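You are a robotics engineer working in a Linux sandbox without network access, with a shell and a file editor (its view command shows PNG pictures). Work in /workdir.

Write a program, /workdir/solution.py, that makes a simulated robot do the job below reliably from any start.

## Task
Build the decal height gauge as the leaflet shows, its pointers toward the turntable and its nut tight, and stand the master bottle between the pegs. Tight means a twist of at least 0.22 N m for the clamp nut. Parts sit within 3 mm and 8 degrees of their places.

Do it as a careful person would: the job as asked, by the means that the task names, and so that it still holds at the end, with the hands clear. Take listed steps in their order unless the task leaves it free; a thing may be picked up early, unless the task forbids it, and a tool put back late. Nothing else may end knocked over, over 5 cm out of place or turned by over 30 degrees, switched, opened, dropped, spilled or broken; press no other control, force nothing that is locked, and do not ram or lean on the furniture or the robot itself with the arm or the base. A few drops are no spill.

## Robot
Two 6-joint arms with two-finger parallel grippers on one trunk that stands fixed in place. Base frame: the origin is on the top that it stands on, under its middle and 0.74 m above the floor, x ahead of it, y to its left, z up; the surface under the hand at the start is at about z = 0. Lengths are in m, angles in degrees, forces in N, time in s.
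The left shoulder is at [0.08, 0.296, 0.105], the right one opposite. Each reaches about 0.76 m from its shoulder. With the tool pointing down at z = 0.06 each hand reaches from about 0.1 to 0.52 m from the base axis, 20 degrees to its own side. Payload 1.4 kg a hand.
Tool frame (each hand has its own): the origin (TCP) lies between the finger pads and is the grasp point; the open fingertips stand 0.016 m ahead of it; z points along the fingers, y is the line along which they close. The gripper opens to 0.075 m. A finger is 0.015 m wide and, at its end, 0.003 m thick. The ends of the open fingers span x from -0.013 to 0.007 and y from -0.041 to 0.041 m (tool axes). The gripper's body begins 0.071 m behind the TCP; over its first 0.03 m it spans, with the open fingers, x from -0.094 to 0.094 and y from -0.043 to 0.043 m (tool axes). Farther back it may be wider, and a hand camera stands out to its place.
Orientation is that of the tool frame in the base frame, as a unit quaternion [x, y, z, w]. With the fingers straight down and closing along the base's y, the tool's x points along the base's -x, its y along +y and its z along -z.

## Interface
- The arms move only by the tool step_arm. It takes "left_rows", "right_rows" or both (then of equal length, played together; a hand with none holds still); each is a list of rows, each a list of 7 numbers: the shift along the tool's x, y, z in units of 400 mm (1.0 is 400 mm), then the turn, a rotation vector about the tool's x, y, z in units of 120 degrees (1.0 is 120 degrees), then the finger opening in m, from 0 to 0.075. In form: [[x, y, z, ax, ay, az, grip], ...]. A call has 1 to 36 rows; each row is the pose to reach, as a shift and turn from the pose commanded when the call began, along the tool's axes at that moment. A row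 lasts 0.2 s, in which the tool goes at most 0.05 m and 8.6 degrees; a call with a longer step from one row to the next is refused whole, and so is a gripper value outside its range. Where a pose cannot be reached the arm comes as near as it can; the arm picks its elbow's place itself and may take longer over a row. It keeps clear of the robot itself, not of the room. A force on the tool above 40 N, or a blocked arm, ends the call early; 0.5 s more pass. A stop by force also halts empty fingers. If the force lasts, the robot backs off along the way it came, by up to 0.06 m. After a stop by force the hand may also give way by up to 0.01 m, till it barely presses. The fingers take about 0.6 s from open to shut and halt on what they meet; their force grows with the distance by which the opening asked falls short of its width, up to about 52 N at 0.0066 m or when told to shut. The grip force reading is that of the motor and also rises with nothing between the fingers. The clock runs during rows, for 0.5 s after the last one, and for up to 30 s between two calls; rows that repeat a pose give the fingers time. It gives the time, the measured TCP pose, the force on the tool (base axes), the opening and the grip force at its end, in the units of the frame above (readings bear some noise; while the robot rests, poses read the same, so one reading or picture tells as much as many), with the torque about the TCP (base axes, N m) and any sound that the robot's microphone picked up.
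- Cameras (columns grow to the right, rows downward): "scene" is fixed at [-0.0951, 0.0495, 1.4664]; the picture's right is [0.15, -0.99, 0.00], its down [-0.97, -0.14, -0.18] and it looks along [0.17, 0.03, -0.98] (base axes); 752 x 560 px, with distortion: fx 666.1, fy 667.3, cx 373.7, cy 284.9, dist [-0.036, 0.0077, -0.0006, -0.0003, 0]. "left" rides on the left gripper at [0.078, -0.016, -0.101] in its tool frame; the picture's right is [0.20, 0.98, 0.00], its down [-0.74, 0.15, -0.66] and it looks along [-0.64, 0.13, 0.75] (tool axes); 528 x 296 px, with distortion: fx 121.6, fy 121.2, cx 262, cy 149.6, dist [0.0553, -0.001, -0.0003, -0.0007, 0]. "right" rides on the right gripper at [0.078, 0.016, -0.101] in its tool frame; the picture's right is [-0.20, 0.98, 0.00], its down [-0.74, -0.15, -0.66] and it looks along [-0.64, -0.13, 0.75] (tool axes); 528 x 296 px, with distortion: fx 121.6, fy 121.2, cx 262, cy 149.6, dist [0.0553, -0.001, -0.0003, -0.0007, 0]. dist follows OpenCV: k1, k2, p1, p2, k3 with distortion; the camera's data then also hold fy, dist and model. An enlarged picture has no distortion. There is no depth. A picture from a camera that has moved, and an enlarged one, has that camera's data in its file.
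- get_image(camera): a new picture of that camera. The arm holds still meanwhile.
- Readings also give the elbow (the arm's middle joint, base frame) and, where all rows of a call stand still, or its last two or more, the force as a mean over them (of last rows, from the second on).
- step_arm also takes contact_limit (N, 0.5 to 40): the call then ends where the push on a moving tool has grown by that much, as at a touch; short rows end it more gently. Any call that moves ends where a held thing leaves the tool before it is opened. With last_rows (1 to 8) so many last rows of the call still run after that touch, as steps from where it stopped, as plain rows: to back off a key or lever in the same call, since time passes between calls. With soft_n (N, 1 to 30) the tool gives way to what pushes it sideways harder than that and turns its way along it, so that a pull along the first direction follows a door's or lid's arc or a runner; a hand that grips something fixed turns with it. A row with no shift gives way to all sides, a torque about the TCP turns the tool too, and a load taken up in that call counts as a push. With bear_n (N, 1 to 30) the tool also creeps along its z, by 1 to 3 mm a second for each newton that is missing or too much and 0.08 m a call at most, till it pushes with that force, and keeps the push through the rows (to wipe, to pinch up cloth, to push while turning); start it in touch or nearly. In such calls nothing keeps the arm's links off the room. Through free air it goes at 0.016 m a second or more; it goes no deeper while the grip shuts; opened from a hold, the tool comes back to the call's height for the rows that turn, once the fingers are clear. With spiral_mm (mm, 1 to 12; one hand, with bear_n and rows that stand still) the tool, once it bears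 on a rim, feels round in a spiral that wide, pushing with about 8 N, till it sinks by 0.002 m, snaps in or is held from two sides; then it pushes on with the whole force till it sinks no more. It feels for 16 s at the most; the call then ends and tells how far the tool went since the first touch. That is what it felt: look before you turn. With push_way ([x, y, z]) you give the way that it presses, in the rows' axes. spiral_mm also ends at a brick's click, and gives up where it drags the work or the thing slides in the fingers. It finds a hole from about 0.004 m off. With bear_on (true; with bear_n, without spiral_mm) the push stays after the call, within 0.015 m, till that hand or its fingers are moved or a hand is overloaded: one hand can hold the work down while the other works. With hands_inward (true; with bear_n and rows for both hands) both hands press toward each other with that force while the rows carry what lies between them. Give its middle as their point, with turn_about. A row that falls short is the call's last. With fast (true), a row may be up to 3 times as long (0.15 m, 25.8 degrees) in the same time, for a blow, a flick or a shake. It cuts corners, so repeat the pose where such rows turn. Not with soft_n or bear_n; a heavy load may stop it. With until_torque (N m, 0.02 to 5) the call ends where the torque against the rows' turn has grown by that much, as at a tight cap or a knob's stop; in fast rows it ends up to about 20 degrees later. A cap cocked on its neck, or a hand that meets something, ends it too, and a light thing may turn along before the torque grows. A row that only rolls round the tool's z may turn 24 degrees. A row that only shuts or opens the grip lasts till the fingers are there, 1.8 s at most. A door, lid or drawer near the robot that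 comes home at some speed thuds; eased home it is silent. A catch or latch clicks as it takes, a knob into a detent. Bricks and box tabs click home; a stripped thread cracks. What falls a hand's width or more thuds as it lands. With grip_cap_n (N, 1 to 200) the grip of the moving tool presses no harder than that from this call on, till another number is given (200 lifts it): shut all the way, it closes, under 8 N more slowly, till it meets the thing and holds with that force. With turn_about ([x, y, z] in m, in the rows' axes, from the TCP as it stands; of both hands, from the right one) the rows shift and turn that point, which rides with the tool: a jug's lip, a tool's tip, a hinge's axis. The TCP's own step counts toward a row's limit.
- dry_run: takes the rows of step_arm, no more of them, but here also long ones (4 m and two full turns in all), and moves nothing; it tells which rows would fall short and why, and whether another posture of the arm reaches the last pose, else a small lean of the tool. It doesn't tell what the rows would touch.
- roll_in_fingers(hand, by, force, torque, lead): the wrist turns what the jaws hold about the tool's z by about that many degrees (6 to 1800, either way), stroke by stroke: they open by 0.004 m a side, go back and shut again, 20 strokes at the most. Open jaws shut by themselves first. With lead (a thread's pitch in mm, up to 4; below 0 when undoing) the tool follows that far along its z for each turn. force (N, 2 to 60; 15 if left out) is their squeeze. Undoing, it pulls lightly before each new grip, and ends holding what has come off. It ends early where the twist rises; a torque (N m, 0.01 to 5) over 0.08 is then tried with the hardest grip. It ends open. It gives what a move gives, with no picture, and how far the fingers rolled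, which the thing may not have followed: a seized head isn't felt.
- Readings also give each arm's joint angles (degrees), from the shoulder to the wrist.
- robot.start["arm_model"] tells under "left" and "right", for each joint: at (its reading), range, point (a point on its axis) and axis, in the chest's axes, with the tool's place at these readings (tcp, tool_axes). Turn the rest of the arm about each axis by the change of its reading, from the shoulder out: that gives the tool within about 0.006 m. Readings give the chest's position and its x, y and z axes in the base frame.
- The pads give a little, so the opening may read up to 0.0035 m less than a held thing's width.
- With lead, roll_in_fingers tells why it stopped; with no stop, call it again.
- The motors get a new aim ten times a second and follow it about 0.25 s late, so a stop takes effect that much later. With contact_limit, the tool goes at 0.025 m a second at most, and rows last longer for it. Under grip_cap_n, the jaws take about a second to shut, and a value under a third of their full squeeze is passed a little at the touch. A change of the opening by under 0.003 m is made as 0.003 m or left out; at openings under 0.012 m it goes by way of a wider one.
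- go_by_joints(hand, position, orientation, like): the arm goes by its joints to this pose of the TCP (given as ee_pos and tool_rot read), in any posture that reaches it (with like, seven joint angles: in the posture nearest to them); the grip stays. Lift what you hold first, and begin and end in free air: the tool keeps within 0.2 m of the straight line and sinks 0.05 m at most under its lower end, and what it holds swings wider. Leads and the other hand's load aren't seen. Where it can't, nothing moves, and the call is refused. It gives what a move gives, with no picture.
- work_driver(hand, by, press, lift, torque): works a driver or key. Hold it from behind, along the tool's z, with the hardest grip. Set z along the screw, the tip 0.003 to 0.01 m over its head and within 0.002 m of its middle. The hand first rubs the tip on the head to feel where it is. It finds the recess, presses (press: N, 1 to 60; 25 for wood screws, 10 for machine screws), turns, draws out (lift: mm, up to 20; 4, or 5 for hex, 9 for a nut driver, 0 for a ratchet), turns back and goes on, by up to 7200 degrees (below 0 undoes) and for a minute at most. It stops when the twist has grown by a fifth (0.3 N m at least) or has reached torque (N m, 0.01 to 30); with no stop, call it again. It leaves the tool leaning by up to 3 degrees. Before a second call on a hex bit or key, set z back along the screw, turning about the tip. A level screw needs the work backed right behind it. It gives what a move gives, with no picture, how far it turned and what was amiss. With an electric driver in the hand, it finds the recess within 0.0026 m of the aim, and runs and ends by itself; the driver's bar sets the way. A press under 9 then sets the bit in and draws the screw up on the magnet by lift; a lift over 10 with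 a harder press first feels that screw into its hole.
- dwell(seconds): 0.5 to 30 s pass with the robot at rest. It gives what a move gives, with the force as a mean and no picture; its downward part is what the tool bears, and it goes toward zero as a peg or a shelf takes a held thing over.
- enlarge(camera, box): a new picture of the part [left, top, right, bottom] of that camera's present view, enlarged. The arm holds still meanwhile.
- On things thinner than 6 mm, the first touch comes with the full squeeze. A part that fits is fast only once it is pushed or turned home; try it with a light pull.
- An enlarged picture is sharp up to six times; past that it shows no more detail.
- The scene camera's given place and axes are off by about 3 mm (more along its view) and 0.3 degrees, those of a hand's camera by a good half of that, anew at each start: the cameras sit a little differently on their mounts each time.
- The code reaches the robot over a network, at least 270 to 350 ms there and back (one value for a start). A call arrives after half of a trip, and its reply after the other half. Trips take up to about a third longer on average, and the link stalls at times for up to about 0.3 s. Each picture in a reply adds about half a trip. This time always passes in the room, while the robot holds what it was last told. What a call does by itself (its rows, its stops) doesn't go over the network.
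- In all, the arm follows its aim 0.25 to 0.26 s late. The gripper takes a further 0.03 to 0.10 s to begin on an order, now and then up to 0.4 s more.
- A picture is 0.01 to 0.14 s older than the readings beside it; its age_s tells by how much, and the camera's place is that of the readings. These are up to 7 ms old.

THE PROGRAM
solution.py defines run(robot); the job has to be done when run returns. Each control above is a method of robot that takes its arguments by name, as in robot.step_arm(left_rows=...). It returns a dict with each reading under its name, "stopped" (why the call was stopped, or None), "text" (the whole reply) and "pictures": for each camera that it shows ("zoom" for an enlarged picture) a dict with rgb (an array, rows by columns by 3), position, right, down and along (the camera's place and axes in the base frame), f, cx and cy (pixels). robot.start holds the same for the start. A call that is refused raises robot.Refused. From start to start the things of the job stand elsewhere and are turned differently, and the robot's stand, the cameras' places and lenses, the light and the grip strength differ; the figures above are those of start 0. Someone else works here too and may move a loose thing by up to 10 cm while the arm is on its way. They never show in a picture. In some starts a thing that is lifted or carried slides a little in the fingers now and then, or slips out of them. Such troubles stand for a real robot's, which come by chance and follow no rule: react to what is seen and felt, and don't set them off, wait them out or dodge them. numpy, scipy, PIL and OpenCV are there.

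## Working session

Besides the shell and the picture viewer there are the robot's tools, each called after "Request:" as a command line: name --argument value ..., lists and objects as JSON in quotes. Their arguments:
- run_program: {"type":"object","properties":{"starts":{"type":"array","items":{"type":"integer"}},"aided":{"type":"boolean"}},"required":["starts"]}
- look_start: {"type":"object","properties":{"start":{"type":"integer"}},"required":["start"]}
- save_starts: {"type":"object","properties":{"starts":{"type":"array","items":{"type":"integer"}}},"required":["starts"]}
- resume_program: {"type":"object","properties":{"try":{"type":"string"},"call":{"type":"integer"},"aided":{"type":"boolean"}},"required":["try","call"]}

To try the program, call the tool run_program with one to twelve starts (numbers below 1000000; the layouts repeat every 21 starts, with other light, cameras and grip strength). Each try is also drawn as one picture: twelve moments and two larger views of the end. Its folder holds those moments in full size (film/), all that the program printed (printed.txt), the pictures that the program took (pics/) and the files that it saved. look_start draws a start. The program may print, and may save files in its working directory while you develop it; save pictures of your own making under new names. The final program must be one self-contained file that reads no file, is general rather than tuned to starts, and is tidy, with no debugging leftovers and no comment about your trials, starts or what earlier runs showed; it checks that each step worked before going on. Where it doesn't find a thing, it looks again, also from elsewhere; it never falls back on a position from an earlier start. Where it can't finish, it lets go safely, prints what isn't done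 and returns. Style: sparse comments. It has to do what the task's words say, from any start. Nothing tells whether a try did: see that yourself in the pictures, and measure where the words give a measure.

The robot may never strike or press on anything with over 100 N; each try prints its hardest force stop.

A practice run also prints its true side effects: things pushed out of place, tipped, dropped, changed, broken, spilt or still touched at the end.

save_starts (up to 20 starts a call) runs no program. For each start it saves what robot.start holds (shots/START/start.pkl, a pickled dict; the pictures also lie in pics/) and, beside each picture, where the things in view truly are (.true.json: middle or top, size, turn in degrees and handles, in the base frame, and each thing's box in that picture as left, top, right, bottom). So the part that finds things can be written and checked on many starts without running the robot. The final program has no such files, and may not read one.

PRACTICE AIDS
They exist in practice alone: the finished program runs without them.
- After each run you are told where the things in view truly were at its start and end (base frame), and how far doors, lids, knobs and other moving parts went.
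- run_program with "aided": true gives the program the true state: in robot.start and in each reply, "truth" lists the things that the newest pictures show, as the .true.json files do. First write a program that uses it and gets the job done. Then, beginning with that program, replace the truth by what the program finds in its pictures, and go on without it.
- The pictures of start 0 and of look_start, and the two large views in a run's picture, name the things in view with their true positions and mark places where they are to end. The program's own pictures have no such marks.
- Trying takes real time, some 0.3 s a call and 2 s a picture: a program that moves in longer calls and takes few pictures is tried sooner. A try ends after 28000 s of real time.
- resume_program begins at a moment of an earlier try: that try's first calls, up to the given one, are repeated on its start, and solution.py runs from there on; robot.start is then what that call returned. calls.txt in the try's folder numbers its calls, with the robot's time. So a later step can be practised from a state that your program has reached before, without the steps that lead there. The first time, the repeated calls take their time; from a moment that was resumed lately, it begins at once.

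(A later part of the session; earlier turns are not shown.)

```bash
cd /workdir; cat src/h_job.py src/i_build.py
```

```text
from g_room import *
# ---
LARGEST_FIRST = ['plate', 'leaflet', 'bottle', 'rack', 'holder', *STACK[1::2], *STACK[::2], 'bush', 'cross', 'nut',
                 'bearing', 'washer', *PEGS, 'column']


class Explorer(Sight):
    """Moves the arms about to see things."""

    def __init__(self, robot):
        super().__init__(robot, Arm)
        self.arms[0].other, self.arms[1].other = self.arms[::-1]
        self.dice = np.random.default_rng(0)

    def missing(self):
        return [self.things[name] for name in LARGEST_FIRST if not self.things[name].known]

    def room(self, arm):
        """An arm's room; whatever has not been found may stand anywhere."""
        return Room(self, arm, max((thing.kind.height for thing in self.missing() if thing.name != 'holder'), default=0))

    def travel(self, arm, angles, grip=None):
        gap = arm.gap if grip is None else max(arm.gap, grip)
        corners = self.room(arm).path(arm.angles, angles, gap) if arm.leeway(angles) > -DEG else None
        if corners is None:
            raise Trouble(f'no free way for the {arm.hand} arm')
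        if not arm.follow([np.linspace(a, b, 25) for a, b in zip(corners, corners[1:])], grip):
            raise Trouble(f'the {arm.hand} arm was stopped on its way')
        if not arm.sure:
            arm.take_aim()

    def raise_hand(self, arm, height):
        """Takes a hand straight up, leaning it only as far as its wrist needs to."""
        T, side, lean, path = links(arm.aim)[5], turns(2, arm.aim[0])[:, 1], 0.0, [arm.aim]
        for z in np.linspace(T[2, 3], max(T[2, 3], height - arm.origin[2, 3]), 11)[1:]:
            while lean < 1.5:
                q = solve_joints(pose(rot(-lean * side) @ T[:3, :3], (*T[:2, 3], z)))
                if q[3] < max(84 * DEG, arm.aim[3] + 1e-3):
                    path.append(q)
                    break
                lean += 0.5 * DEG
        arm.play(paced(np.array(path), 0.7))
        arm.take_aim()

    def bench_cells(self):
        cells = apply(self.plate.pose, ground(BENCH.mean(0), (BENCH[1] - BENCH[0]) / 2 - 0.015, 0.03, 0.015).reshape(-1, 3))
        reach = np.array([norm(cells - arm.origin[:3, 3]) for arm in self.arms]).min(0)
        cells = cells[(reach < 0.75) & (reach > 0.11) & (norm(cells) > 0.06)]
        for thing in self.known():
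            if thing.name in ('leaflet', 'bottle'):
                cells = cells[clearance(cells, thing.pose, thing.kind.solids) > 0.005]
        return cells

    def in_sight(self, view, points):
        X = apply(inv(view.camera.pose), points)
        seen = view.shows(X) & (norm(X) < 1.7 * MM * view.f * (1 if view.camera is self.scene else 0.9))
        screens = self.screens(view)
        screens.radii = screens.radii + 0.012
        seen[seen] = ~screens.hide(X[seen])
        return seen

    def viewpoint(self, room, points, hand_worth):
        """Free postures that leave most of the points open to the scene camera, or show them to the hand's."""
        arm, eye = room.arm, self.scene.pose[:3, 3]
        tries = self.dice.uniform(*np.array([(-110, -28, -45, 15, -35, -100), (110, 30, 30, 82, 35, 100)]) * DEG, (500, 6))
        if not hand_worth:
            tries[:, 4:] = 0
        tries = tries[room.gaps(tries, OPEN, None, True) > 0.028][:120]
        frames = arm.root.pose @ links(tries)
        X, big = points - eye, arm.radii > 0.018
        fixed = Screens([(thing.kind.shape, shift(*-eye) @ thing.pose) for thing in self.known() if thing.kind.height > 0.1],
                        room.balls[:, :3] - eye, room.balls[:, 3])
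        clear, worth = ~fixed.hide(X), []
        for F, balls, angles in zip(frames, arm.balls(frames), tries):
            gain = 1.0 * (clear & ~Screens.crossed(X, balls[big] - eye, arm.radii[big] + 0.02).any(1))
            Y = apply(inv(F[5] @ arm.camera.local), points)
            shown = (np.abs(Y[:, :2]) < Y[:, 2:] * [1.4, 0.85]).all(1) & (norm(Y) < 0.5)
            crowding = max(0.0, 0.3 - F[5, 1, 3] * arm.side) + max(0.0, 0.25 - norm(F[5, :3, 3] - self.plate.middle))
            worth.append(np.maximum(gain, hand_worth * shown).mean() - 0.02 * abs(angles[0]) - crowding * (not hand_worth))
        return tries[np.argsort(worth)[::-1][:4]]

    def go_to_any(self, arm, postures):
        for angles in postures:
            try:
                self.travel(arm, angles)
                return True
            except Trouble:
                continue
        return False

    def inspect(self, camera, lying):
        view = self.panorama(camera)
        self.track_all(view)
        if camera.bench is None:
            self.learn_bench(view)
        for thing in self.missing() if camera.bench is not None else ():
            if self.plate.known or thing is self.plate:
                strict = not self.things['leaflet'].known and thing.kind.colour in ('white', 'steel')
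                if not strict:
                    self.find(view, thing, lying)
        return view

    def get_ready(self):
        """Finds the plate, and with it the bench, while the hands come up to where nothing stands."""
        for stage in range(3):
            for arm in self.arms:
                if stage == 1:
                    self.raise_hand(arm, 0.31)
                if stage == 2:
                    arm.play(paced(np.linspace(arm.aim, [arm.aim[0], -22 * DEG, -10 * DEG, 80 * DEG, 0, 0], 20)))
            self.inspect(self.scene, 0)
            for arm in self.arms:
                if not self.plate.known:
                    self.inspect(arm.camera, 0)
            if stage and self.plate.known:
                return
        raise Trouble('the base plate is nowhere to be seen')

    def survey(self, wanted):
        """Looks from ever new places until the wanted things are found."""
        cells = self.bench_cells()
        unseen = np.ones(len(cells), bool)
        for turn in range(7):
            if all(thing.known for thing in wanted):
                break
            if unseen.mean() < 0.02:
                unseen[:] = True
            for arm in self.arms:
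                self.go_to_any(arm, self.viewpoint(self.room(arm), cells[unseen], 0.5 if turn < 2 else 2.0))
            for camera in (self.scene, *(arm.camera for arm in self.arms)):
                if self.missing():
                    view = self.inspect(camera, 0.62 if turn < 1 else 0.52)
                    unseen &= ~self.in_sight(view, cells) | (turn > 1 and camera is self.scene)

    def park(self, arm, postures=()):
        """Takes an arm out of the scene camera's way and out of that of the other arm in these postures."""
        room = self.room(arm)
        for angles in postures:
            room.balls = np.vstack([room.balls, arm.other.hull(arm.other.root.pose @ links(angles))])
        if arm.parked and room.gaps(arm.angles[None], OPEN, None, True)[0] > 0.02:
            return
        points = [thing.middle + [0, 0, 0.03] for thing in self.known() if thing.name in ORDER and not thing.placed]
        points += list(apply(self.plate.pose, [(x, 0, z) for x in (-0.07, 0.04) for z in (0.04, 0.1, 0.16, 0.22)]))
        arm.parked = self.go_to_any(arm, self.viewpoint(room, np.array(points), 0))

    def glance(self, camera, point, radius):
        """A picture of all within the radius of a point."""
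        X = apply(inv(camera.pose), point)
        zoom = camera.size[1] / camera.focal[1] / 2 * max(X[2], 0) ** 2 / norm(X) / radius
        return self.photo(camera, camera.box(point, np.clip(zoom, 1.25, 6)))

    def look(self, arm, focus, point, radius):
        view = self.glance(arm.camera, point, radius)
        if not arm.load:
            self.track_fingers(view, arm)
        return self.track_all(view, focus)

    def look_for(self, thing, near):
        """Searches about a place for a thing that is not where it was."""
        thing.known, point = False, np.array([*near[:2], 0.02])
        for camera in (self.scene, *(arm.camera for arm in self.arms)):
            X = apply(inv(camera.pose), point)
            if camera is self.scene or norm(X) < min(0.45, 1.6 * X[2]):
                view = self.glance(camera, point, 0.13 + thing.kind.shape.radius)
                self.track_all(view)
                if camera.bench is None:
                    self.learn_bench(view)
                if camera.bench is not None and self.find(view, thing, 0.6, near[:2], 0.14):
                    return

    def catch_up(self):
        """Finds the things again that the last pictures have missed; tells whether there were any."""
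        moved_things = [thing for thing in self.known() if thing.misses]
        for thing in moved_things:
            self.look_for(thing, thing.middle)
        return bool(moved_things)
from h_job import *
# ---
STUD_TOP, SQUARE_TOP = 0.206, 0.179  # Above the column's foot.
THREAD = 0.007  # Where the nut meets the thread, above its home.
HOVER = 0.004


class Builder(Explorer):
    """Takes the parts to their seats."""

    def __init__(self, robot):
        super().__init__(robot)
        plate, cross, column, spindle = self.plate, self.things['cross'], self.things['column'], shift(SPINDLE * MM)
        self.seats = {'bush': Station(spindle @ shift(z=0.012), plate, 0.022),
                      'bearing': Station(spindle @ shift(z=0.012), plate, 0.022),
                      'cross': Station(spindle @ shift(z=0.023) @ spin(45 * DEG), plate, 0.011),
                      'column': Station(shift(SOCKET * MM, 0, 0.013), plate, 0.019),
                      'bottle': Station(shift(z=0.014), cross, 0.016)}
        for name, turn in zip(PEGS, QUARTERS):
            self.seats[name] = Station(turn @ shift(PEG_CIRCLE * MM, 0, 0.003), cross, 0.011)
        z = 0.024
        for name in STACK + ['washer']:
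            self.seats[name] = Station(shift(z=z), column, STUD_TOP - z, True)
            z += KINDS[name].height
        self.home, self.tight = Station(shift(z=z), column), False
        self.seats['nut'] = Station(shift(z=z + THREAD), column, STUD_TOP - z - THREAD, True)

    @staticmethod
    def holds(arm, thing):
        return -4.5 * MM < arm.gap - thing.kind.width < 2.5 * MM

    @staticmethod
    def tool_for(arm, T):
        """The pose of the tool that brings what it holds to T."""
        return T @ inv(arm.load.pose) @ arm.pose

    def jostle(self, station):
        """The cross turns at a touch, and the column has play in its socket."""
        if station.parent is self.things['cross']:
            station.parent.loosen(spread(0.1, (0, 0, 3)))
        if station.threaded:
            station.parent.loosen(spread(0, (0.3, 0.3, 0.7)))

    def take_hold(self, arm, thing, tool):
        """Closed jaws centre a part and square it up; they leave how far in it sits and its pitch as they were."""
        planned, felt = inv(tool), inv(arm.fingers.pose) @ thing.pose
        at = apply(tool, PAD)
        off = (apply(felt, at) - PAD) * [1, 0, 1]
        pitch = rotvec(felt[:3, :3] @ tool[:3, :3])[1]
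        held = shift(*PAD + off) @ spin(pitch, 1) @ shift(*-PAD) @ planned
        thing.attach(arm.fingers, held, spread((0.8, 0.2, 0.8), (0.4, 1.0, 0.4)), PAD)
        thing.play, arm.load, arm.payload = spread((4, 0.3, 4), (1, 6, 1)), thing, thing.kind.weight

    def pick(self, thing, move):
        arm, stance, width = move.arm, move.pick, thing.kind.width

        def grasp(height=0.0):
            return shift(z=height) @ thing.pose @ stance.tool @ inv(arm.fingers.local)

        self.travel(arm, arm.solve(grasp(stance.rise)), width + 2 * SPARE)
        was, spot = thing.pose, apply(grasp(), PAD)
        seen = [self.look(arm, [thing], spot, radius)[0] for radius in (0.1, 0.02 + min(thing.kind.shape.radius, 0.04))]
        thing.misses = int(not any(seen))
        if self.catch_up() or norm(apply(thing.pose @ inv(was), spot) - spot) > 0.012:
            return False
        ahead = thing.kind.grips[move.key[0]][0]
        back, arm.exit = grasp()[:3, 2] * [1, 1, 0], grasp(stance.rise)
        arm.glide(shift(*back / (norm(back) + 1e-9) * 0.3 * ahead) @ grasp(HOVER))
        self.look(arm, [thing], apply(grasp(), PAD), 0.012 + min(thing.kind.shape.radius, 0.04))
        for attempt in range(3):
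            if not arm.glide(grasp(), 0.012, free=attempt == 1):
                raise Trouble(f'the hand met something beside the {thing.name}')
            miss = inv(grasp() @ shift(*PAD)) @ arm.pose @ shift(*PAD)
            if norm(miss[:3, 3]) < 1.4 * MM and norm(rotvec(miss[:3, :3])) < 2 * DEG:
                break
        before = arm.pose
        arm.set_grip(0.0)
        if not self.holds(arm, thing):
            arm.set_grip(width + 2 * SPARE)
            raise Trouble(f'the fingers did not close on the {thing.name}')
        self.take_hold(arm, thing, stance.tool)
        if not arm.glide(shift(z=stance.rise) @ before, 0.04) or not self.holds(arm, thing):
            raise Trouble(f'the {thing.name} did not come up')
        arm.exit = None
        return True

    def line_up(self, arm, station, turn):
        """Brings the held part right over the mouth of its station."""
        thing, height = arm.load, station.depth + HOVER
        focus = [thing] + [station.parent] * (station.parent not in (None, self.plate))
        for attempt in range(6):
            foot = station.at(height)[:3, 3]
            size = min(thing.kind.shape.radius, 0.045) + 0.014 + 0.15 * (thing.kind.height > 0.1)
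            middle = foot + [0, 0, 0.3 * thing.kind.height * (thing.kind.height > 0.1)]
            self.look(arm, focus, middle, 0.11 if attempt == 0 else size)
            if thing.kind.height > 0.1 and station.parent:
                self.look(arm, focus, foot, 0.04 + thing.kind.shape.high[0])
            miss = inv(station.at(height) @ turn) @ thing.pose
            off, askew = norm(miss[:3, 3] * [1, 1, 0.3]), norm(rotvec(miss[:3, :3]))
            if attempt and off < (1.3 + 2 * (station.parent is None)) * MM and askew < 1.5 * DEG:
                return
            if not arm.glide(self.tool_for(arm, station.at(height) @ turn), 0.035) or not self.holds(arm, thing):
                raise Trouble(f'the {thing.name} could not be lined up')

    def sink(self, arm, station, turn, height):
        """Lowers the held part to a height over its seat, working it about if it catches; tells whether it got there."""
        thing = arm.load
        for radius in (0, 1.5 * MM, 3 * MM):
            if radius:
                circle = [station.at(height) @ turn @ twist([radius * math.cos(a), radius * math.sin(a), 0, 0, 0, 25 * radius * math.sin(2 * a)])
                          for a in np.arange(16) * math.pi / 8]
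                arm.slide(arm.solve(self.tool_for(arm, np.array(circle))), calm=0)
            done = arm.glide(self.tool_for(arm, station.at(height) @ turn), 0.03, free=False)
            self.jostle(station)
            if not self.holds(arm, thing):
                raise Trouble(f'the {thing.name} left the fingers')
            if not done or station.height_of(thing.pose) < max(height + 2.5 * MM, 1.8 * MM):
                return done
        return False

    def insert(self, move, turn):
        arm, station = move.arm, move.station
        end = move.place.short or -1.5 * MM
        mouths = [station.depth, station.depth - STUD_TOP + SQUARE_TOP][:1 + station.threaded]
        for attempt in range(3):
            self.line_up(arm, station, turn)
            if all(self.sink(arm, station, turn, height) for height in [h - 0.006 for h in mouths if h - 0.008 > end] + [end]):
                return
            arm.glide(shift(z=station.depth + HOVER - station.height_of(arm.load.pose)) @ arm.pose, 0.03, free=False)
        raise Trouble(f'the {arm.load.name} does not go home')

    def release(self, move, turn):
        arm, station, thing = move.arm, move.station, move.arm.load
        T = thing.pose
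        arm.set_grip(thing.kind.width + 2 * SPARE)
        arm.load, arm.payload = None, 0.0
        if station.parent:
            self.put_on(thing, station, station.local @ turn)
        else:
            self.settle(thing, shift(*(T - station.local @ turn)[:2, 3]) @ station.local @ turn, 2)

    @staticmethod
    def put_on(thing, station, local):
        turnable = bool(thing.kind.folds)
        thing.attach(station.parent, local, spread((0.5, 0.5, 2), (0.7, 0.7, 1.2 * turnable)))
        thing.known, thing.misses, thing.play = True, 0, spread((1, 1, 6), (3, 3, 5 * turnable))

    def leave(self, arm):
        """Takes a hand straight back to where it left the free air."""
        if arm.exit is not None:
            way_out, arm.exit = arm.exit, None
            arm.glide(way_out, free=False) if arm.load else arm.dart(way_out, 0.4)

    def check_seat(self, arm, thing, seen=()):
        """Looks whether a part that was let go at its seat sits there; else, how far it got."""
        station, turnable = self.seats[thing.name], bool(thing.kind.folds)
        size = min(thing.kind.shape.radius, 0.05) + 0.02
        self.jostle(station)
        if not any([*seen, *self.look(arm, [thing], station.at(0.01)[:3, 3], size)]):
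            self.look_along(arm, thing, station)
        height = station.height_of(thing.pose)
        if height > 2 * MM or norm((inv(station.at(0)) @ thing.pose)[:2, 2]) > 6 * DEG:
            raise Trouble(f'the {thing.name} is not on its seat')
        thing.attach(station.parent, shift(z=-height * (thing.name != 'nut')) @ thing.local,
                     spread((0.3, 0.3, 0.15), (0.2, 0.2, 0.8 * turnable)))
        thing.placed, thing.play = True, spread(0.3, (0.5, 0.5, 4 * turnable))

    def look_along(self, arm, thing, station):
        """Searches the whole way onto a station for a part that may have stuck there."""
        rest = shift(z=-station.height_of(thing.pose)) @ thing.pose
        view = self.glance(arm.camera, station.at(station.depth / 2)[:3, 3], 0.03 + station.depth / 2 + thing.kind.height)
        thing.known = False
        self.track_all(view)
        screens = self.screens(view, thing)
        best = max((self.judge(view, thing, shift(z=z) @ rest, screens, True) for z in np.arange(0, station.depth + 0.004, 0.004)),
                   key=lambda sighting: sighting.score)
        if best.score < 0.4:
            self.settle(thing, rest, 30)
            thing.misses = 1
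            raise Trouble(f'the {thing.name} is not at its seat')
        self.put_on(thing, station, inv(station.parent.pose) @ best.pose @ twist(best.fit.motion))

    def place(self, move):
        arm, station, thing = move.arm, move.station, move.arm.load
        turn = move.place.tool @ inv(move.pick.tool)
        aside = self.plate.pose[:3, 0] * 0.02 * (station is self.seats['bottle'])
        self.travel(arm, arm.solve(self.tool_for(arm, shift(*aside) @ station.at(move.place.rise) @ turn)))
        try:
            self.insert(move, turn)
        finally:
            arm.exit = shift(z=move.place.rise - station.height_of(thing.pose)) @ arm.pose
        self.release(move, turn)
        seen = self.look(arm, [thing], station.at(0.01)[:3, 3], min(thing.kind.shape.radius, 0.05) + 0.02)
        self.leave(arm)
        if station.parent:
            self.check_seat(arm, thing, seen)

    def put_down(self, arm):
        """Puts what a hand holds on a free place of the bench."""
        thing, room, moves = arm.load, self.room(arm), []
        held = Stance(0.0, inv(thing.local), 0.0, 0.0)
        for rest in thing.kind.rests:
            stations = free_stations(self, room, thing, rest)
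            for station, places in zip(stations, stances(room, thing.kind, stations, {(0, 0): held.tool})):
                move = best_move(arm, {(0, 0): held}, places, station)
                moves.append(move._replace(cost=move.cost + 5 * (rest[2, 2] < 0.9)))
        if cheapest(moves).cost == math.inf:
            raise Trouble(f'no place to put the {thing.name} down')
        self.place(cheapest(moves))

    def regain(self, arm):
        """After a mishap: gets the hand free and finds out what became of the part that it held."""
        thing = arm.load
        if thing is None or self.holds(arm, thing):
            return self.leave(arm)
        station, T = self.seats[thing.name], thing.pose
        arm.load, arm.payload = None, 0.0
        arm.set_grip(thing.kind.width + 2 * SPARE)
        self.settle(thing, T, 30)
        self.leave(arm)
        if norm((T - station.at(0))[:2, 3]) < 0.008:
            self.put_on(thing, station, inv(station.parent.pose) @ shift(z=-station.height_of(T)) @ T)
            self.check_seat(arm, thing)
        else:
            thing.misses = 1

    def find_again(self, thing):
        """Makes sure that a part, and all that stands tall, is where it is believed to be."""
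        self.catch_up()
        for other in {thing.name: thing, 'bottle': self.things['bottle']}.values():
            if other.known:
                self.track_all(self.glance(self.scene, other.middle, 0.2))
        self.catch_up()
        self.survey([other for other in self.missing() if other is thing or other.kind.height > 0.03])
        if not thing.known:
            raise Trouble(f'the {thing.name} is nowhere to be seen')

    def move_part(self, thing, shunned):
        self.find_again(thing)
        seat = self.seats[thing.name]
        depth = seat.depth - seat.height_of(thing.pose) if thing.parent else 0.012 * (thing.pose[2, 3] > MM)
        source = Station(thing.pose, None, max(depth, 0.0))
        move = plan_move(self, thing, source, seat, shunned)
        ends = source.at(move.pick.rise) @ move.pick.tool, move.station.at(move.place.rise) @ move.place.tool
        shunned.append(move)
        self.park(move.arm.other, np.linspace(*move.arm.solve(np.array(ends)), 4))
        if self.pick(thing, move):
            self.place(move)
        shunned.pop()

    def fit_part(self, thing):
        shunned, mishap = [], False
        for attempt in range(14):
            try:
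                for arm in self.arms if mishap else ():
                    self.regain(arm)
                    if arm.load:
                        self.put_down(arm)
                mishap = False
                if not thing.placed:
                    self.move_part(thing, shunned)
            except Trouble as trouble:
                print(trouble)
                mishap = True
            if thing.placed:
                return
        raise Trouble(f'the {thing.name} could not be fitted')
```

```bash
cd /workdir; cat src/j_nut.py dev/w.py dev/lg.sh dev/ck.py
```

```text
from i_build import *
# ---
TWIST = 0.42  # N m beyond the joints' friction; well over what counts as tight.
NUT_GAP = 0.052


class Fitter(Builder):
    """Screws the nut down. The wrist cannot stand upright that high, so the whole hand swings about the stud."""

    def widest_swing(self, nut):
        """The arm, its grasp and the turns about the stud, clockwise, of the longest free stroke."""
        yaws, swings = np.arange(360, -360, -6) * DEG, []
        for arm in self.arms:
            room = Room(self, arm, alone=True)
            for (k, tilt), tool in grasps(nut.kind, np.eye(4)).items():
                angles = arm.solve(self.home.at(0.01) @ spin(yaws) @ tool)
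                free = (arm.leeway(angles) > 5 * DEG) & (np.abs(angles[:, 4]) < 60 * DEG) & (0 < tilt < 55 * DEG)
                if free.any():
                    free[free] = room.gaps(angles[free], NUT_GAP, None, True) > 0.003
                steps = np.flatnonzero(free)
                stroke = max(np.split(steps, np.flatnonzero(np.diff(steps) > 1) + 1), key=len)
                if len(stroke) > 7:
                    swings.append((len(stroke) - 15 * norm(nut.middle - arm.origin[:3, 3]) - 3 * tilt, arm, tool, yaws[stroke]))
        if not swings:
            raise Trouble('no hand can turn the nut')
        return max(swings, key=lambda swing: swing[0])[1:]

    @staticmethod
    def twist_on(arm):
        """The clockwise torque about the stud that the motors read."""
        force, torque = (np.array(arm.reply[arm.hand + key]) for key in ('_force', '_ft_torque'))
        return torque[2] - np.cross(arm.pose[:3, :3] @ PAD, force)[2]

    def tighten(self):
        nut, heights, idle = self.things['nut'], [], []
        arm, tool, yaws = self.widest_swing(nut)

        def poses(yaw, above=0.0):
            return self.home.at(self.home.height_of(nut.pose) + above) @ spin(yaw) @ tool @ inv(arm.fingers.local)

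        def turned():
            return middle + wrap(yaw_of(inv(self.home.at(0) @ spin(middle)) @ arm.fingers.pose @ inv(tool)))

        def swing(to, grip, press=0.0, **options):
            shares = np.linspace(0, 1, int(abs(to - turned()) / (6.2 * DEG)) + 2)
            return arm.sweep(arm.solve(poses(turned() + (to - turned()) * shares, -press * shares)), grip, **options)

        def measure():
            nut.loosen(spread((0.1, 0.1, 0.7), (0.3, 0.3, 0)))
            if self.look(arm, [nut], nut.middle - [0, 0, 0.005], 0.03)[0]:
                heights.append(self.home.height_of(nut.pose))

        def inch_on():
            """Turns on in small steps; True once the twist is reached."""
            friction = np.clip(np.median(idle), 0.08, 0.25) if idle else 0.15
            for yaw in np.arange(turned() - 4 * DEG, yaws[-1], -4 * DEG):
                arm.play(arm.aims_for(arm.solve(poses(np.full(2, yaw)))))
                if self.twist_on(arm) > friction + TWIST:
                    return True
            return False

        middle = yaws.mean()
        self.park(arm.other, arm.solve(poses(yaws[::3], 0.02)))
        self.travel(arm, arm.solve(poses(middle, 0.025)), NUT_GAP)
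        self.look(arm, [nut], nut.middle, 0.05)
        arm.exit = poses(middle, 0.025)
        arm.glide(poses(middle))
        for stroke in range(20 + int(4 * math.pi * THREAD / 0.00125 / np.ptp(yaws))):
            swing(yaws[0], NUT_GAP)
            measure()
            stalled = len(heights) > 3 and heights[-4] - heights[-1] < 0.3 * MM
            free = swing(yaws[-1], 0.0, 0.005 if stalled else 0.002, until_torque=0.25)
            if not self.holds(arm, nut):
                raise Trouble('the fingers missed the nut')
            if free:
                idle.append(self.twist_on(arm))
            elif inch_on():
                if self.home.height_of(nut.pose) < 1.5 * MM:
                    break
                swing(yaws[0], 0.0)
        else:
            raise Trouble('the nut does not come tight')
        twist = self.twist_on(arm)
        # Tightening drags the column and its pointers to the end of their play; this brings them back.
        swing(turned() + 4.5 * DEG, 0.0)
        arm.set_grip(NUT_GAP)
        swing(middle, NUT_GAP)
        self.leave(arm)
        self.tight = True
        print(f'nut tightened; the motors read {twist:.2f} N m')

    def clamp(self):
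        for attempt in range(3):
            try:
                return self.tighten()
            except Trouble as trouble:
                print(trouble)
                for arm in self.arms:
                    if arm.exit is not None:
                        arm.set_grip(NUT_GAP)
                        self.leave(arm)
        raise Trouble('the nut could not be tightened')

    def build(self):
        if not self.plate.known:
            self.get_ready()
            self.survey([self.things[name] for name in ORDER + ['leaflet']])
        for name in ORDER:
            if name == 'bottle' and not self.tight:
                self.clamp()
            if not self.things[name].placed:
                self.fit_part(self.things[name])

    def stand_back(self):
        for arm in self.arms:
            try:
                self.leave(arm)
                if arm.load:
                    self.put_down(arm)
            except Trouble as trouble:
                print(trouble)
            if not arm.load and self.plate.known:
                self.park(arm)


def run(robot):
    fitter = Fitter(robot)
    try:
        fitter.build()
    except (Trouble, robot.Refused) as trouble:
        print(trouble)
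    fitter.stand_back()
    undone = [name for name in ORDER if not fitter.things[name].placed] + ['tightening the nut'] * (not fitter.tight)
    print('not done: ' + ', '.join(undone) if undone else 'done')
import os, pickle, glob, time, traceback, types
STOP = None
KN = {'bronze bush': 'bush', 'thrust bearing': 'bearing', 'turntable cross': 'cross', 'centring peg': 'peg', 'square column': 'column',
      'thick washer': 'washer', 'clamp nut': 'nut', 'master bottle': 'bottle'}
np.set_printoptions(precision=1, suppress=True, linewidth=200)


class Spy:
    k = 0

    def __init__(self, robot):
        self.r, self.start, self.Refused, self.n, self.t, self.truth = robot, robot.start, robot.Refused, 0, robot.start['time_s'], None

    def __getattr__(self, name):
        def call(**kw):
            self.n += 1
            r = getattr(self.r, name)(**kw)
            self.t = r.get('time_s', self.t)
            if r.get('pictures'): self.truth = r.get('truth'); self.k += 1
            odd = [l for l in r['text'].split('\n') if 'sound' in l.lower() or 'reach' in l or 'heard' in l]
            if r.get('stopped') or odd: LOG('  !!', name, r.get('stopped'), odd)
            return r
        return call


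def LOG(*a):
    with open('log.txt', 'a') as f: print(f'{SPY.n:4d} {SPY.t:6.1f}', *a, file=f)


_print = print
def print(*a, **k):
    _print(*a, **k)
    if not k: LOG('** ', *a)


def overlay(W, view):
    im = np.ascontiguousarray(view.rgb[..., ::-1]); eye = inv(view.camera.pose)
    for t in W.known():
        f = view.cache.get(t.name)
        if f is None: continue
        o = Outline(view, t.kind.shape, eye @ t.pose, W.screens(view, t))
        for p in view.pixels(apply(eye @ t.pose, o.P))[::2]:
            cv2.circle(im, tuple(np.round(p * 16).astype(int).tolist()), 6, (0, 255, 255) if f.score >= SEEN else (0, 0, 255), -1, cv2.LINE_AA, 4)
    return im


class Dev(Fitter):
    def twist_on(self, arm):
        r = arm.reply; n = inv(self.home.at(0)) @ arm.pose @ shift(*PAD); tw = Fitter.twist_on(arm)
        LOG(f'  nut h {self.home.height_of(self.things["nut"].pose) * 1000:.2f} pad', n[:3, 3] * 1000, f'yaw {math.atan2(n[1, 1], n[0, 1]) / DEG:.1f} gap {arm.gap * 1000:.1f} tw {tw:.2f}')
        return tw

    def clamp(self):
        self.save('clamp'); LOG('== clamp'); super().clamp()

    def frames(self):
        out = {'scene': self.scene, **self.things}
        for a in self.arms: out.update({a.hand + 'root': a.root, a.hand + 'cam': a.camera, a.hand + 'fing': a.fingers, a.hand: a})
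        return out

    def save(self, tag):
        F = self.frames(); names = {id(v): k for k, v in F.items()}; st = {}
        for k, f in F.items():
            d = {n: v for n, v in vars(f).items() if n not in ('belief', 'robot', 'other', 'kind', 'cached', 'camera', 'fingers', 'root', 'reply')}
            for n in ('parent', 'load'):
                if d.get(n) is not None: d[n] = names[id(d[n])]
            st[k] = d
        start = {k: v for k, v in self.first.items() if k != 'pictures'}
        start['pictures'] = {k: {**p, 'rgb': p['rgb'].shape} for k, p in self.first['pictures'].items()}
        pickle.dump(dict(st=st, tight=self.tight, x=self.belief.x, P=self.belief.P.astype(np.float64), start=start, n=SPY.n), open(f'ck_{SPY.n:04d}_{tag.replace(" ", "_")}.pkl', 'wb'))

    def restore(self, ck):
        self.tight = ck.get('tight', False); F = self.frames(); self.belief.x, self.belief.P = ck['x'], ck['P']
        for k, d in ck['st'].items():
            for n, v in d.items():
                if n in ('low', 'high', 'ball_links', 'ball_places', 'radii'): continue
                setattr(F[k], n, F[v] if n in ('parent', 'load') and v is not None else v)

    def true_pose(self, thing):
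        best = None
        for t in SPY.truth or ():
            if KN.get(t['name'], t['name']) == thing.name.rstrip(' 1234'):
                yaw = t['yaw'] * DEG; p = np.array([*t['centre'][:2], t['foot_top_z'][0]])
                if 'pointer' in thing.name: yaw += np.pi; p[:2] -= 0.0245 * np.array([np.cos(yaw), np.sin(yaw)])
                if thing.name == 'cross': yaw += np.pi / 4
                if best is None or norm(p - thing.pose[:3, 3]) < norm(best[0] - thing.pose[:3, 3]): best = p, yaw, t['tilt']
        return best

    def track_all(self, view, focus=()):
        t0 = time.process_time(); out = super().track_all(view, focus); txt = []
        for t in self.known():
            f = view.cache.get(t.name)
            if f is not None and (t in focus or t is self.plate or (f.score < SEEN and f.share > 0.5)):
                tp = self.true_pose(t); e = ''
                if tp is not None and t in focus: e = f' e={(t.pose[:3, 3] - tp[0]) * 1000}' + (f'y{wrap(yaw_of(t.pose) - tp[1], 2 * np.pi / t.kind.folds) / DEG:.1f}' if t.kind.folds else '') + f't{tp[2]:.0f}'
                txt.append(f'{t.name} {f.score:.2f}/{f.share:.1f}{e}')
        fs = [view.cache[s].score for s in FINGERS.values() if view.cache.get(s)]
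        LOG(f'    see {view.camera.name} z{view.f / view.camera.focal[0]:.1f}', '; '.join(txt), f'fing {np.round(fs, 2).tolist()}' if fs else '', f'{time.process_time() - t0:.1f}s')
        with open('views.pkl', 'ab') as f: pickle.dump(dict(n=SPY.n, k=SPY.k, cam=view.camera.name, f=view.f, centre=view.centre, eye=view.camera.pose, poses={t.name: t.pose for t in self.known()}, truth=SPY.truth, arms=[(a.fingers.pose, a.gap) for a in self.arms]), f)
        os.makedirs('ov', exist_ok=True); cv2.imwrite(f'ov/{SPY.n:04d}.jpg', overlay(self, view), [1, 88])
        return out

    def find(self, view, thing, *a):
        ok = super().find(view, thing, *a)
        if ok: LOG('    found', thing.name, thing.pose[:3, 3] * 1000, f'up {thing.pose[2, 2]:.1f}')
        return ok

    def fit_part(self, thing):
        self.save(thing.name); LOG('==', thing.name)
        if thing.name == STOP: raise Trouble('dev stop')
        return super().fit_part(thing)

    def pick(self, thing, move):
        LOG(f' pick {move.arm.hand} grip {move.key[0]} tilt {move.key[1] / DEG:.0f} cost {move.cost:.1f} short {move.place.short * 1000:.0f}', 'relay' * (move.station.parent is None))
        return super().pick(thing, move)

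    def take_hold(self, arm, thing, tool):
        super().take_hold(arm, thing, tool); d = thing.local @ tool
        LOG(f'  held gap {arm.gap * 1000:.1f} off', (apply(d, PAD) - PAD) * 1000, rotvec(d[:3, :3]) / DEG)

    def sink(self, arm, station, turn, height):
        m = inv(station.at(0) @ turn) @ arm.load.pose; ok = super().sink(arm, station, turn, height); n = inv(station.at(0) @ turn) @ arm.load.pose
        LOG(f'  sink to {height * 1000:.1f}: from', m[:3, 3] * 1000, rotvec(m[:3, :3]) / DEG, 'got', n[:3, 3] * 1000, rotvec(n[:3, :3]) / DEG, ok, 'F', arm.reply[arm.hand + '_force'])
        return ok

    def travel(self, arm, angles, grip=None):
        t0 = time.process_time()
        super().travel(arm, angles, grip); LOG(f'  travel {arm.hand}', arm.q / DEG, f'{time.process_time() - t0:.1f}s')


_glide = Arm.glide
def glide(self, T, speed=0.035, free=True):
    ok = _glide(self, T, speed, free); d = inv(T) @ self.pose
    if free or not self.load: LOG('   glide err', (self.pose - T)[:3, 3] * 1000, f'{norm(rotvec(d[:3, :3])) / DEG:.1f} pay {self.payload:.1f} droop', self.droop / DEG, 'F', self.reply[self.hand + '_force'])
    return ok
Arm.glide = glide


_play = Arm.play
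def play(self, aims, grip=None, **o):
    q0, a0 = self.q.copy(), self.aim.copy(); ok = _play(self, aims, grip, **o)
    with open('moves.pkl', 'ab') as f: pickle.dump(dict(n=SPY.n, hand=self.hand, q0=q0, a0=a0, aims=np.array(aims), q=self.q, pay=self.payload, held=bool(self.load), ok=ok, F=self.reply[self.hand + '_force'], M=self.reply[self.hand + '_ft_torque']), f)
    return ok
Arm.play = play
def run(robot):
    global SPY
    SPY = Spy(robot); ck = None
    if os.path.exists('/workdir/resume.txt') and robot.start['time_s'] > 0:
        ck = pickle.load(open(glob.glob('/workdir/runs/' + open('/workdir/resume.txt').read().strip())[0], 'rb'))
        for p in ck['start']['pictures'].values(): p['rgb'] = np.zeros(p['rgb'], np.uint8)
        SPY.start, SPY.n = ck['start'], ck['n']
    W = Dev(SPY); W.first = SPY.start
    if ck:
        W.restore(ck)
        for a in W.arms: a.sure = False; a.droop = np.array([0, 0.2, 0.2, 0, 0, 0]) * DEG
    try:
        W.build(); print('DONE')
    except Exception as e:
        LOG(traceback.format_exc()); print(repr(e))
    W.save('end')
    W.stand_back()
#!/bin/bash
# lg.sh run from to
awk -v a=${2:-0} -v b=${3:-99999} '$1+0>=a && $1+0<=b' runs/$1*/log.txt | sed -E 's/ +/ /g; s/ [0-9.]+s$//; s/ fing \[.*\]//; s/ droop \[[^]]*\]//; s/\[ /[/g; s/ \]/]/g; s/^ ?([0-9]+) [0-9.]+ /\1 /' | cut -c1-${4:-170}
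import sys, os, glob, pickle, importlib.util
import numpy as np
spec = importlib.util.spec_from_file_location('sol', '/workdir/solution.py'); S = importlib.util.module_from_spec(spec); spec.loader.exec_module(S)
globals().update({k: v for k, v in vars(S).items() if not k.startswith('__')})
class Fake:
    class Refused(Exception): pass
def load(pat):
    ck = pickle.load(open(sorted(glob.glob('/workdir/runs/' + pat))[-1], 'rb'))
    for p in ck['start']['pictures'].values(): p['rgb'] = np.zeros(p['rgb'], np.uint8)
    r = Fake(); r.start = ck['start']; W = S.Dev(r); W.restore(ck); return W
def nearest(W, arm, n=6):
    b = arm.balls(arm.frames); out = []
    for t in W.known():
        if t is arm.load: continue
        g = clearance(b, t.pose, t.kind.solids) - arm.radii
        for i in np.argsort(g)[:3]: out.append((round(g[i] * 1000, 1), t.name, int(arm.ball_links[i]), (arm.ball_places[i] * 1000).round().tolist(), arm.radii[i]))
    return sorted(out)[:n]
```

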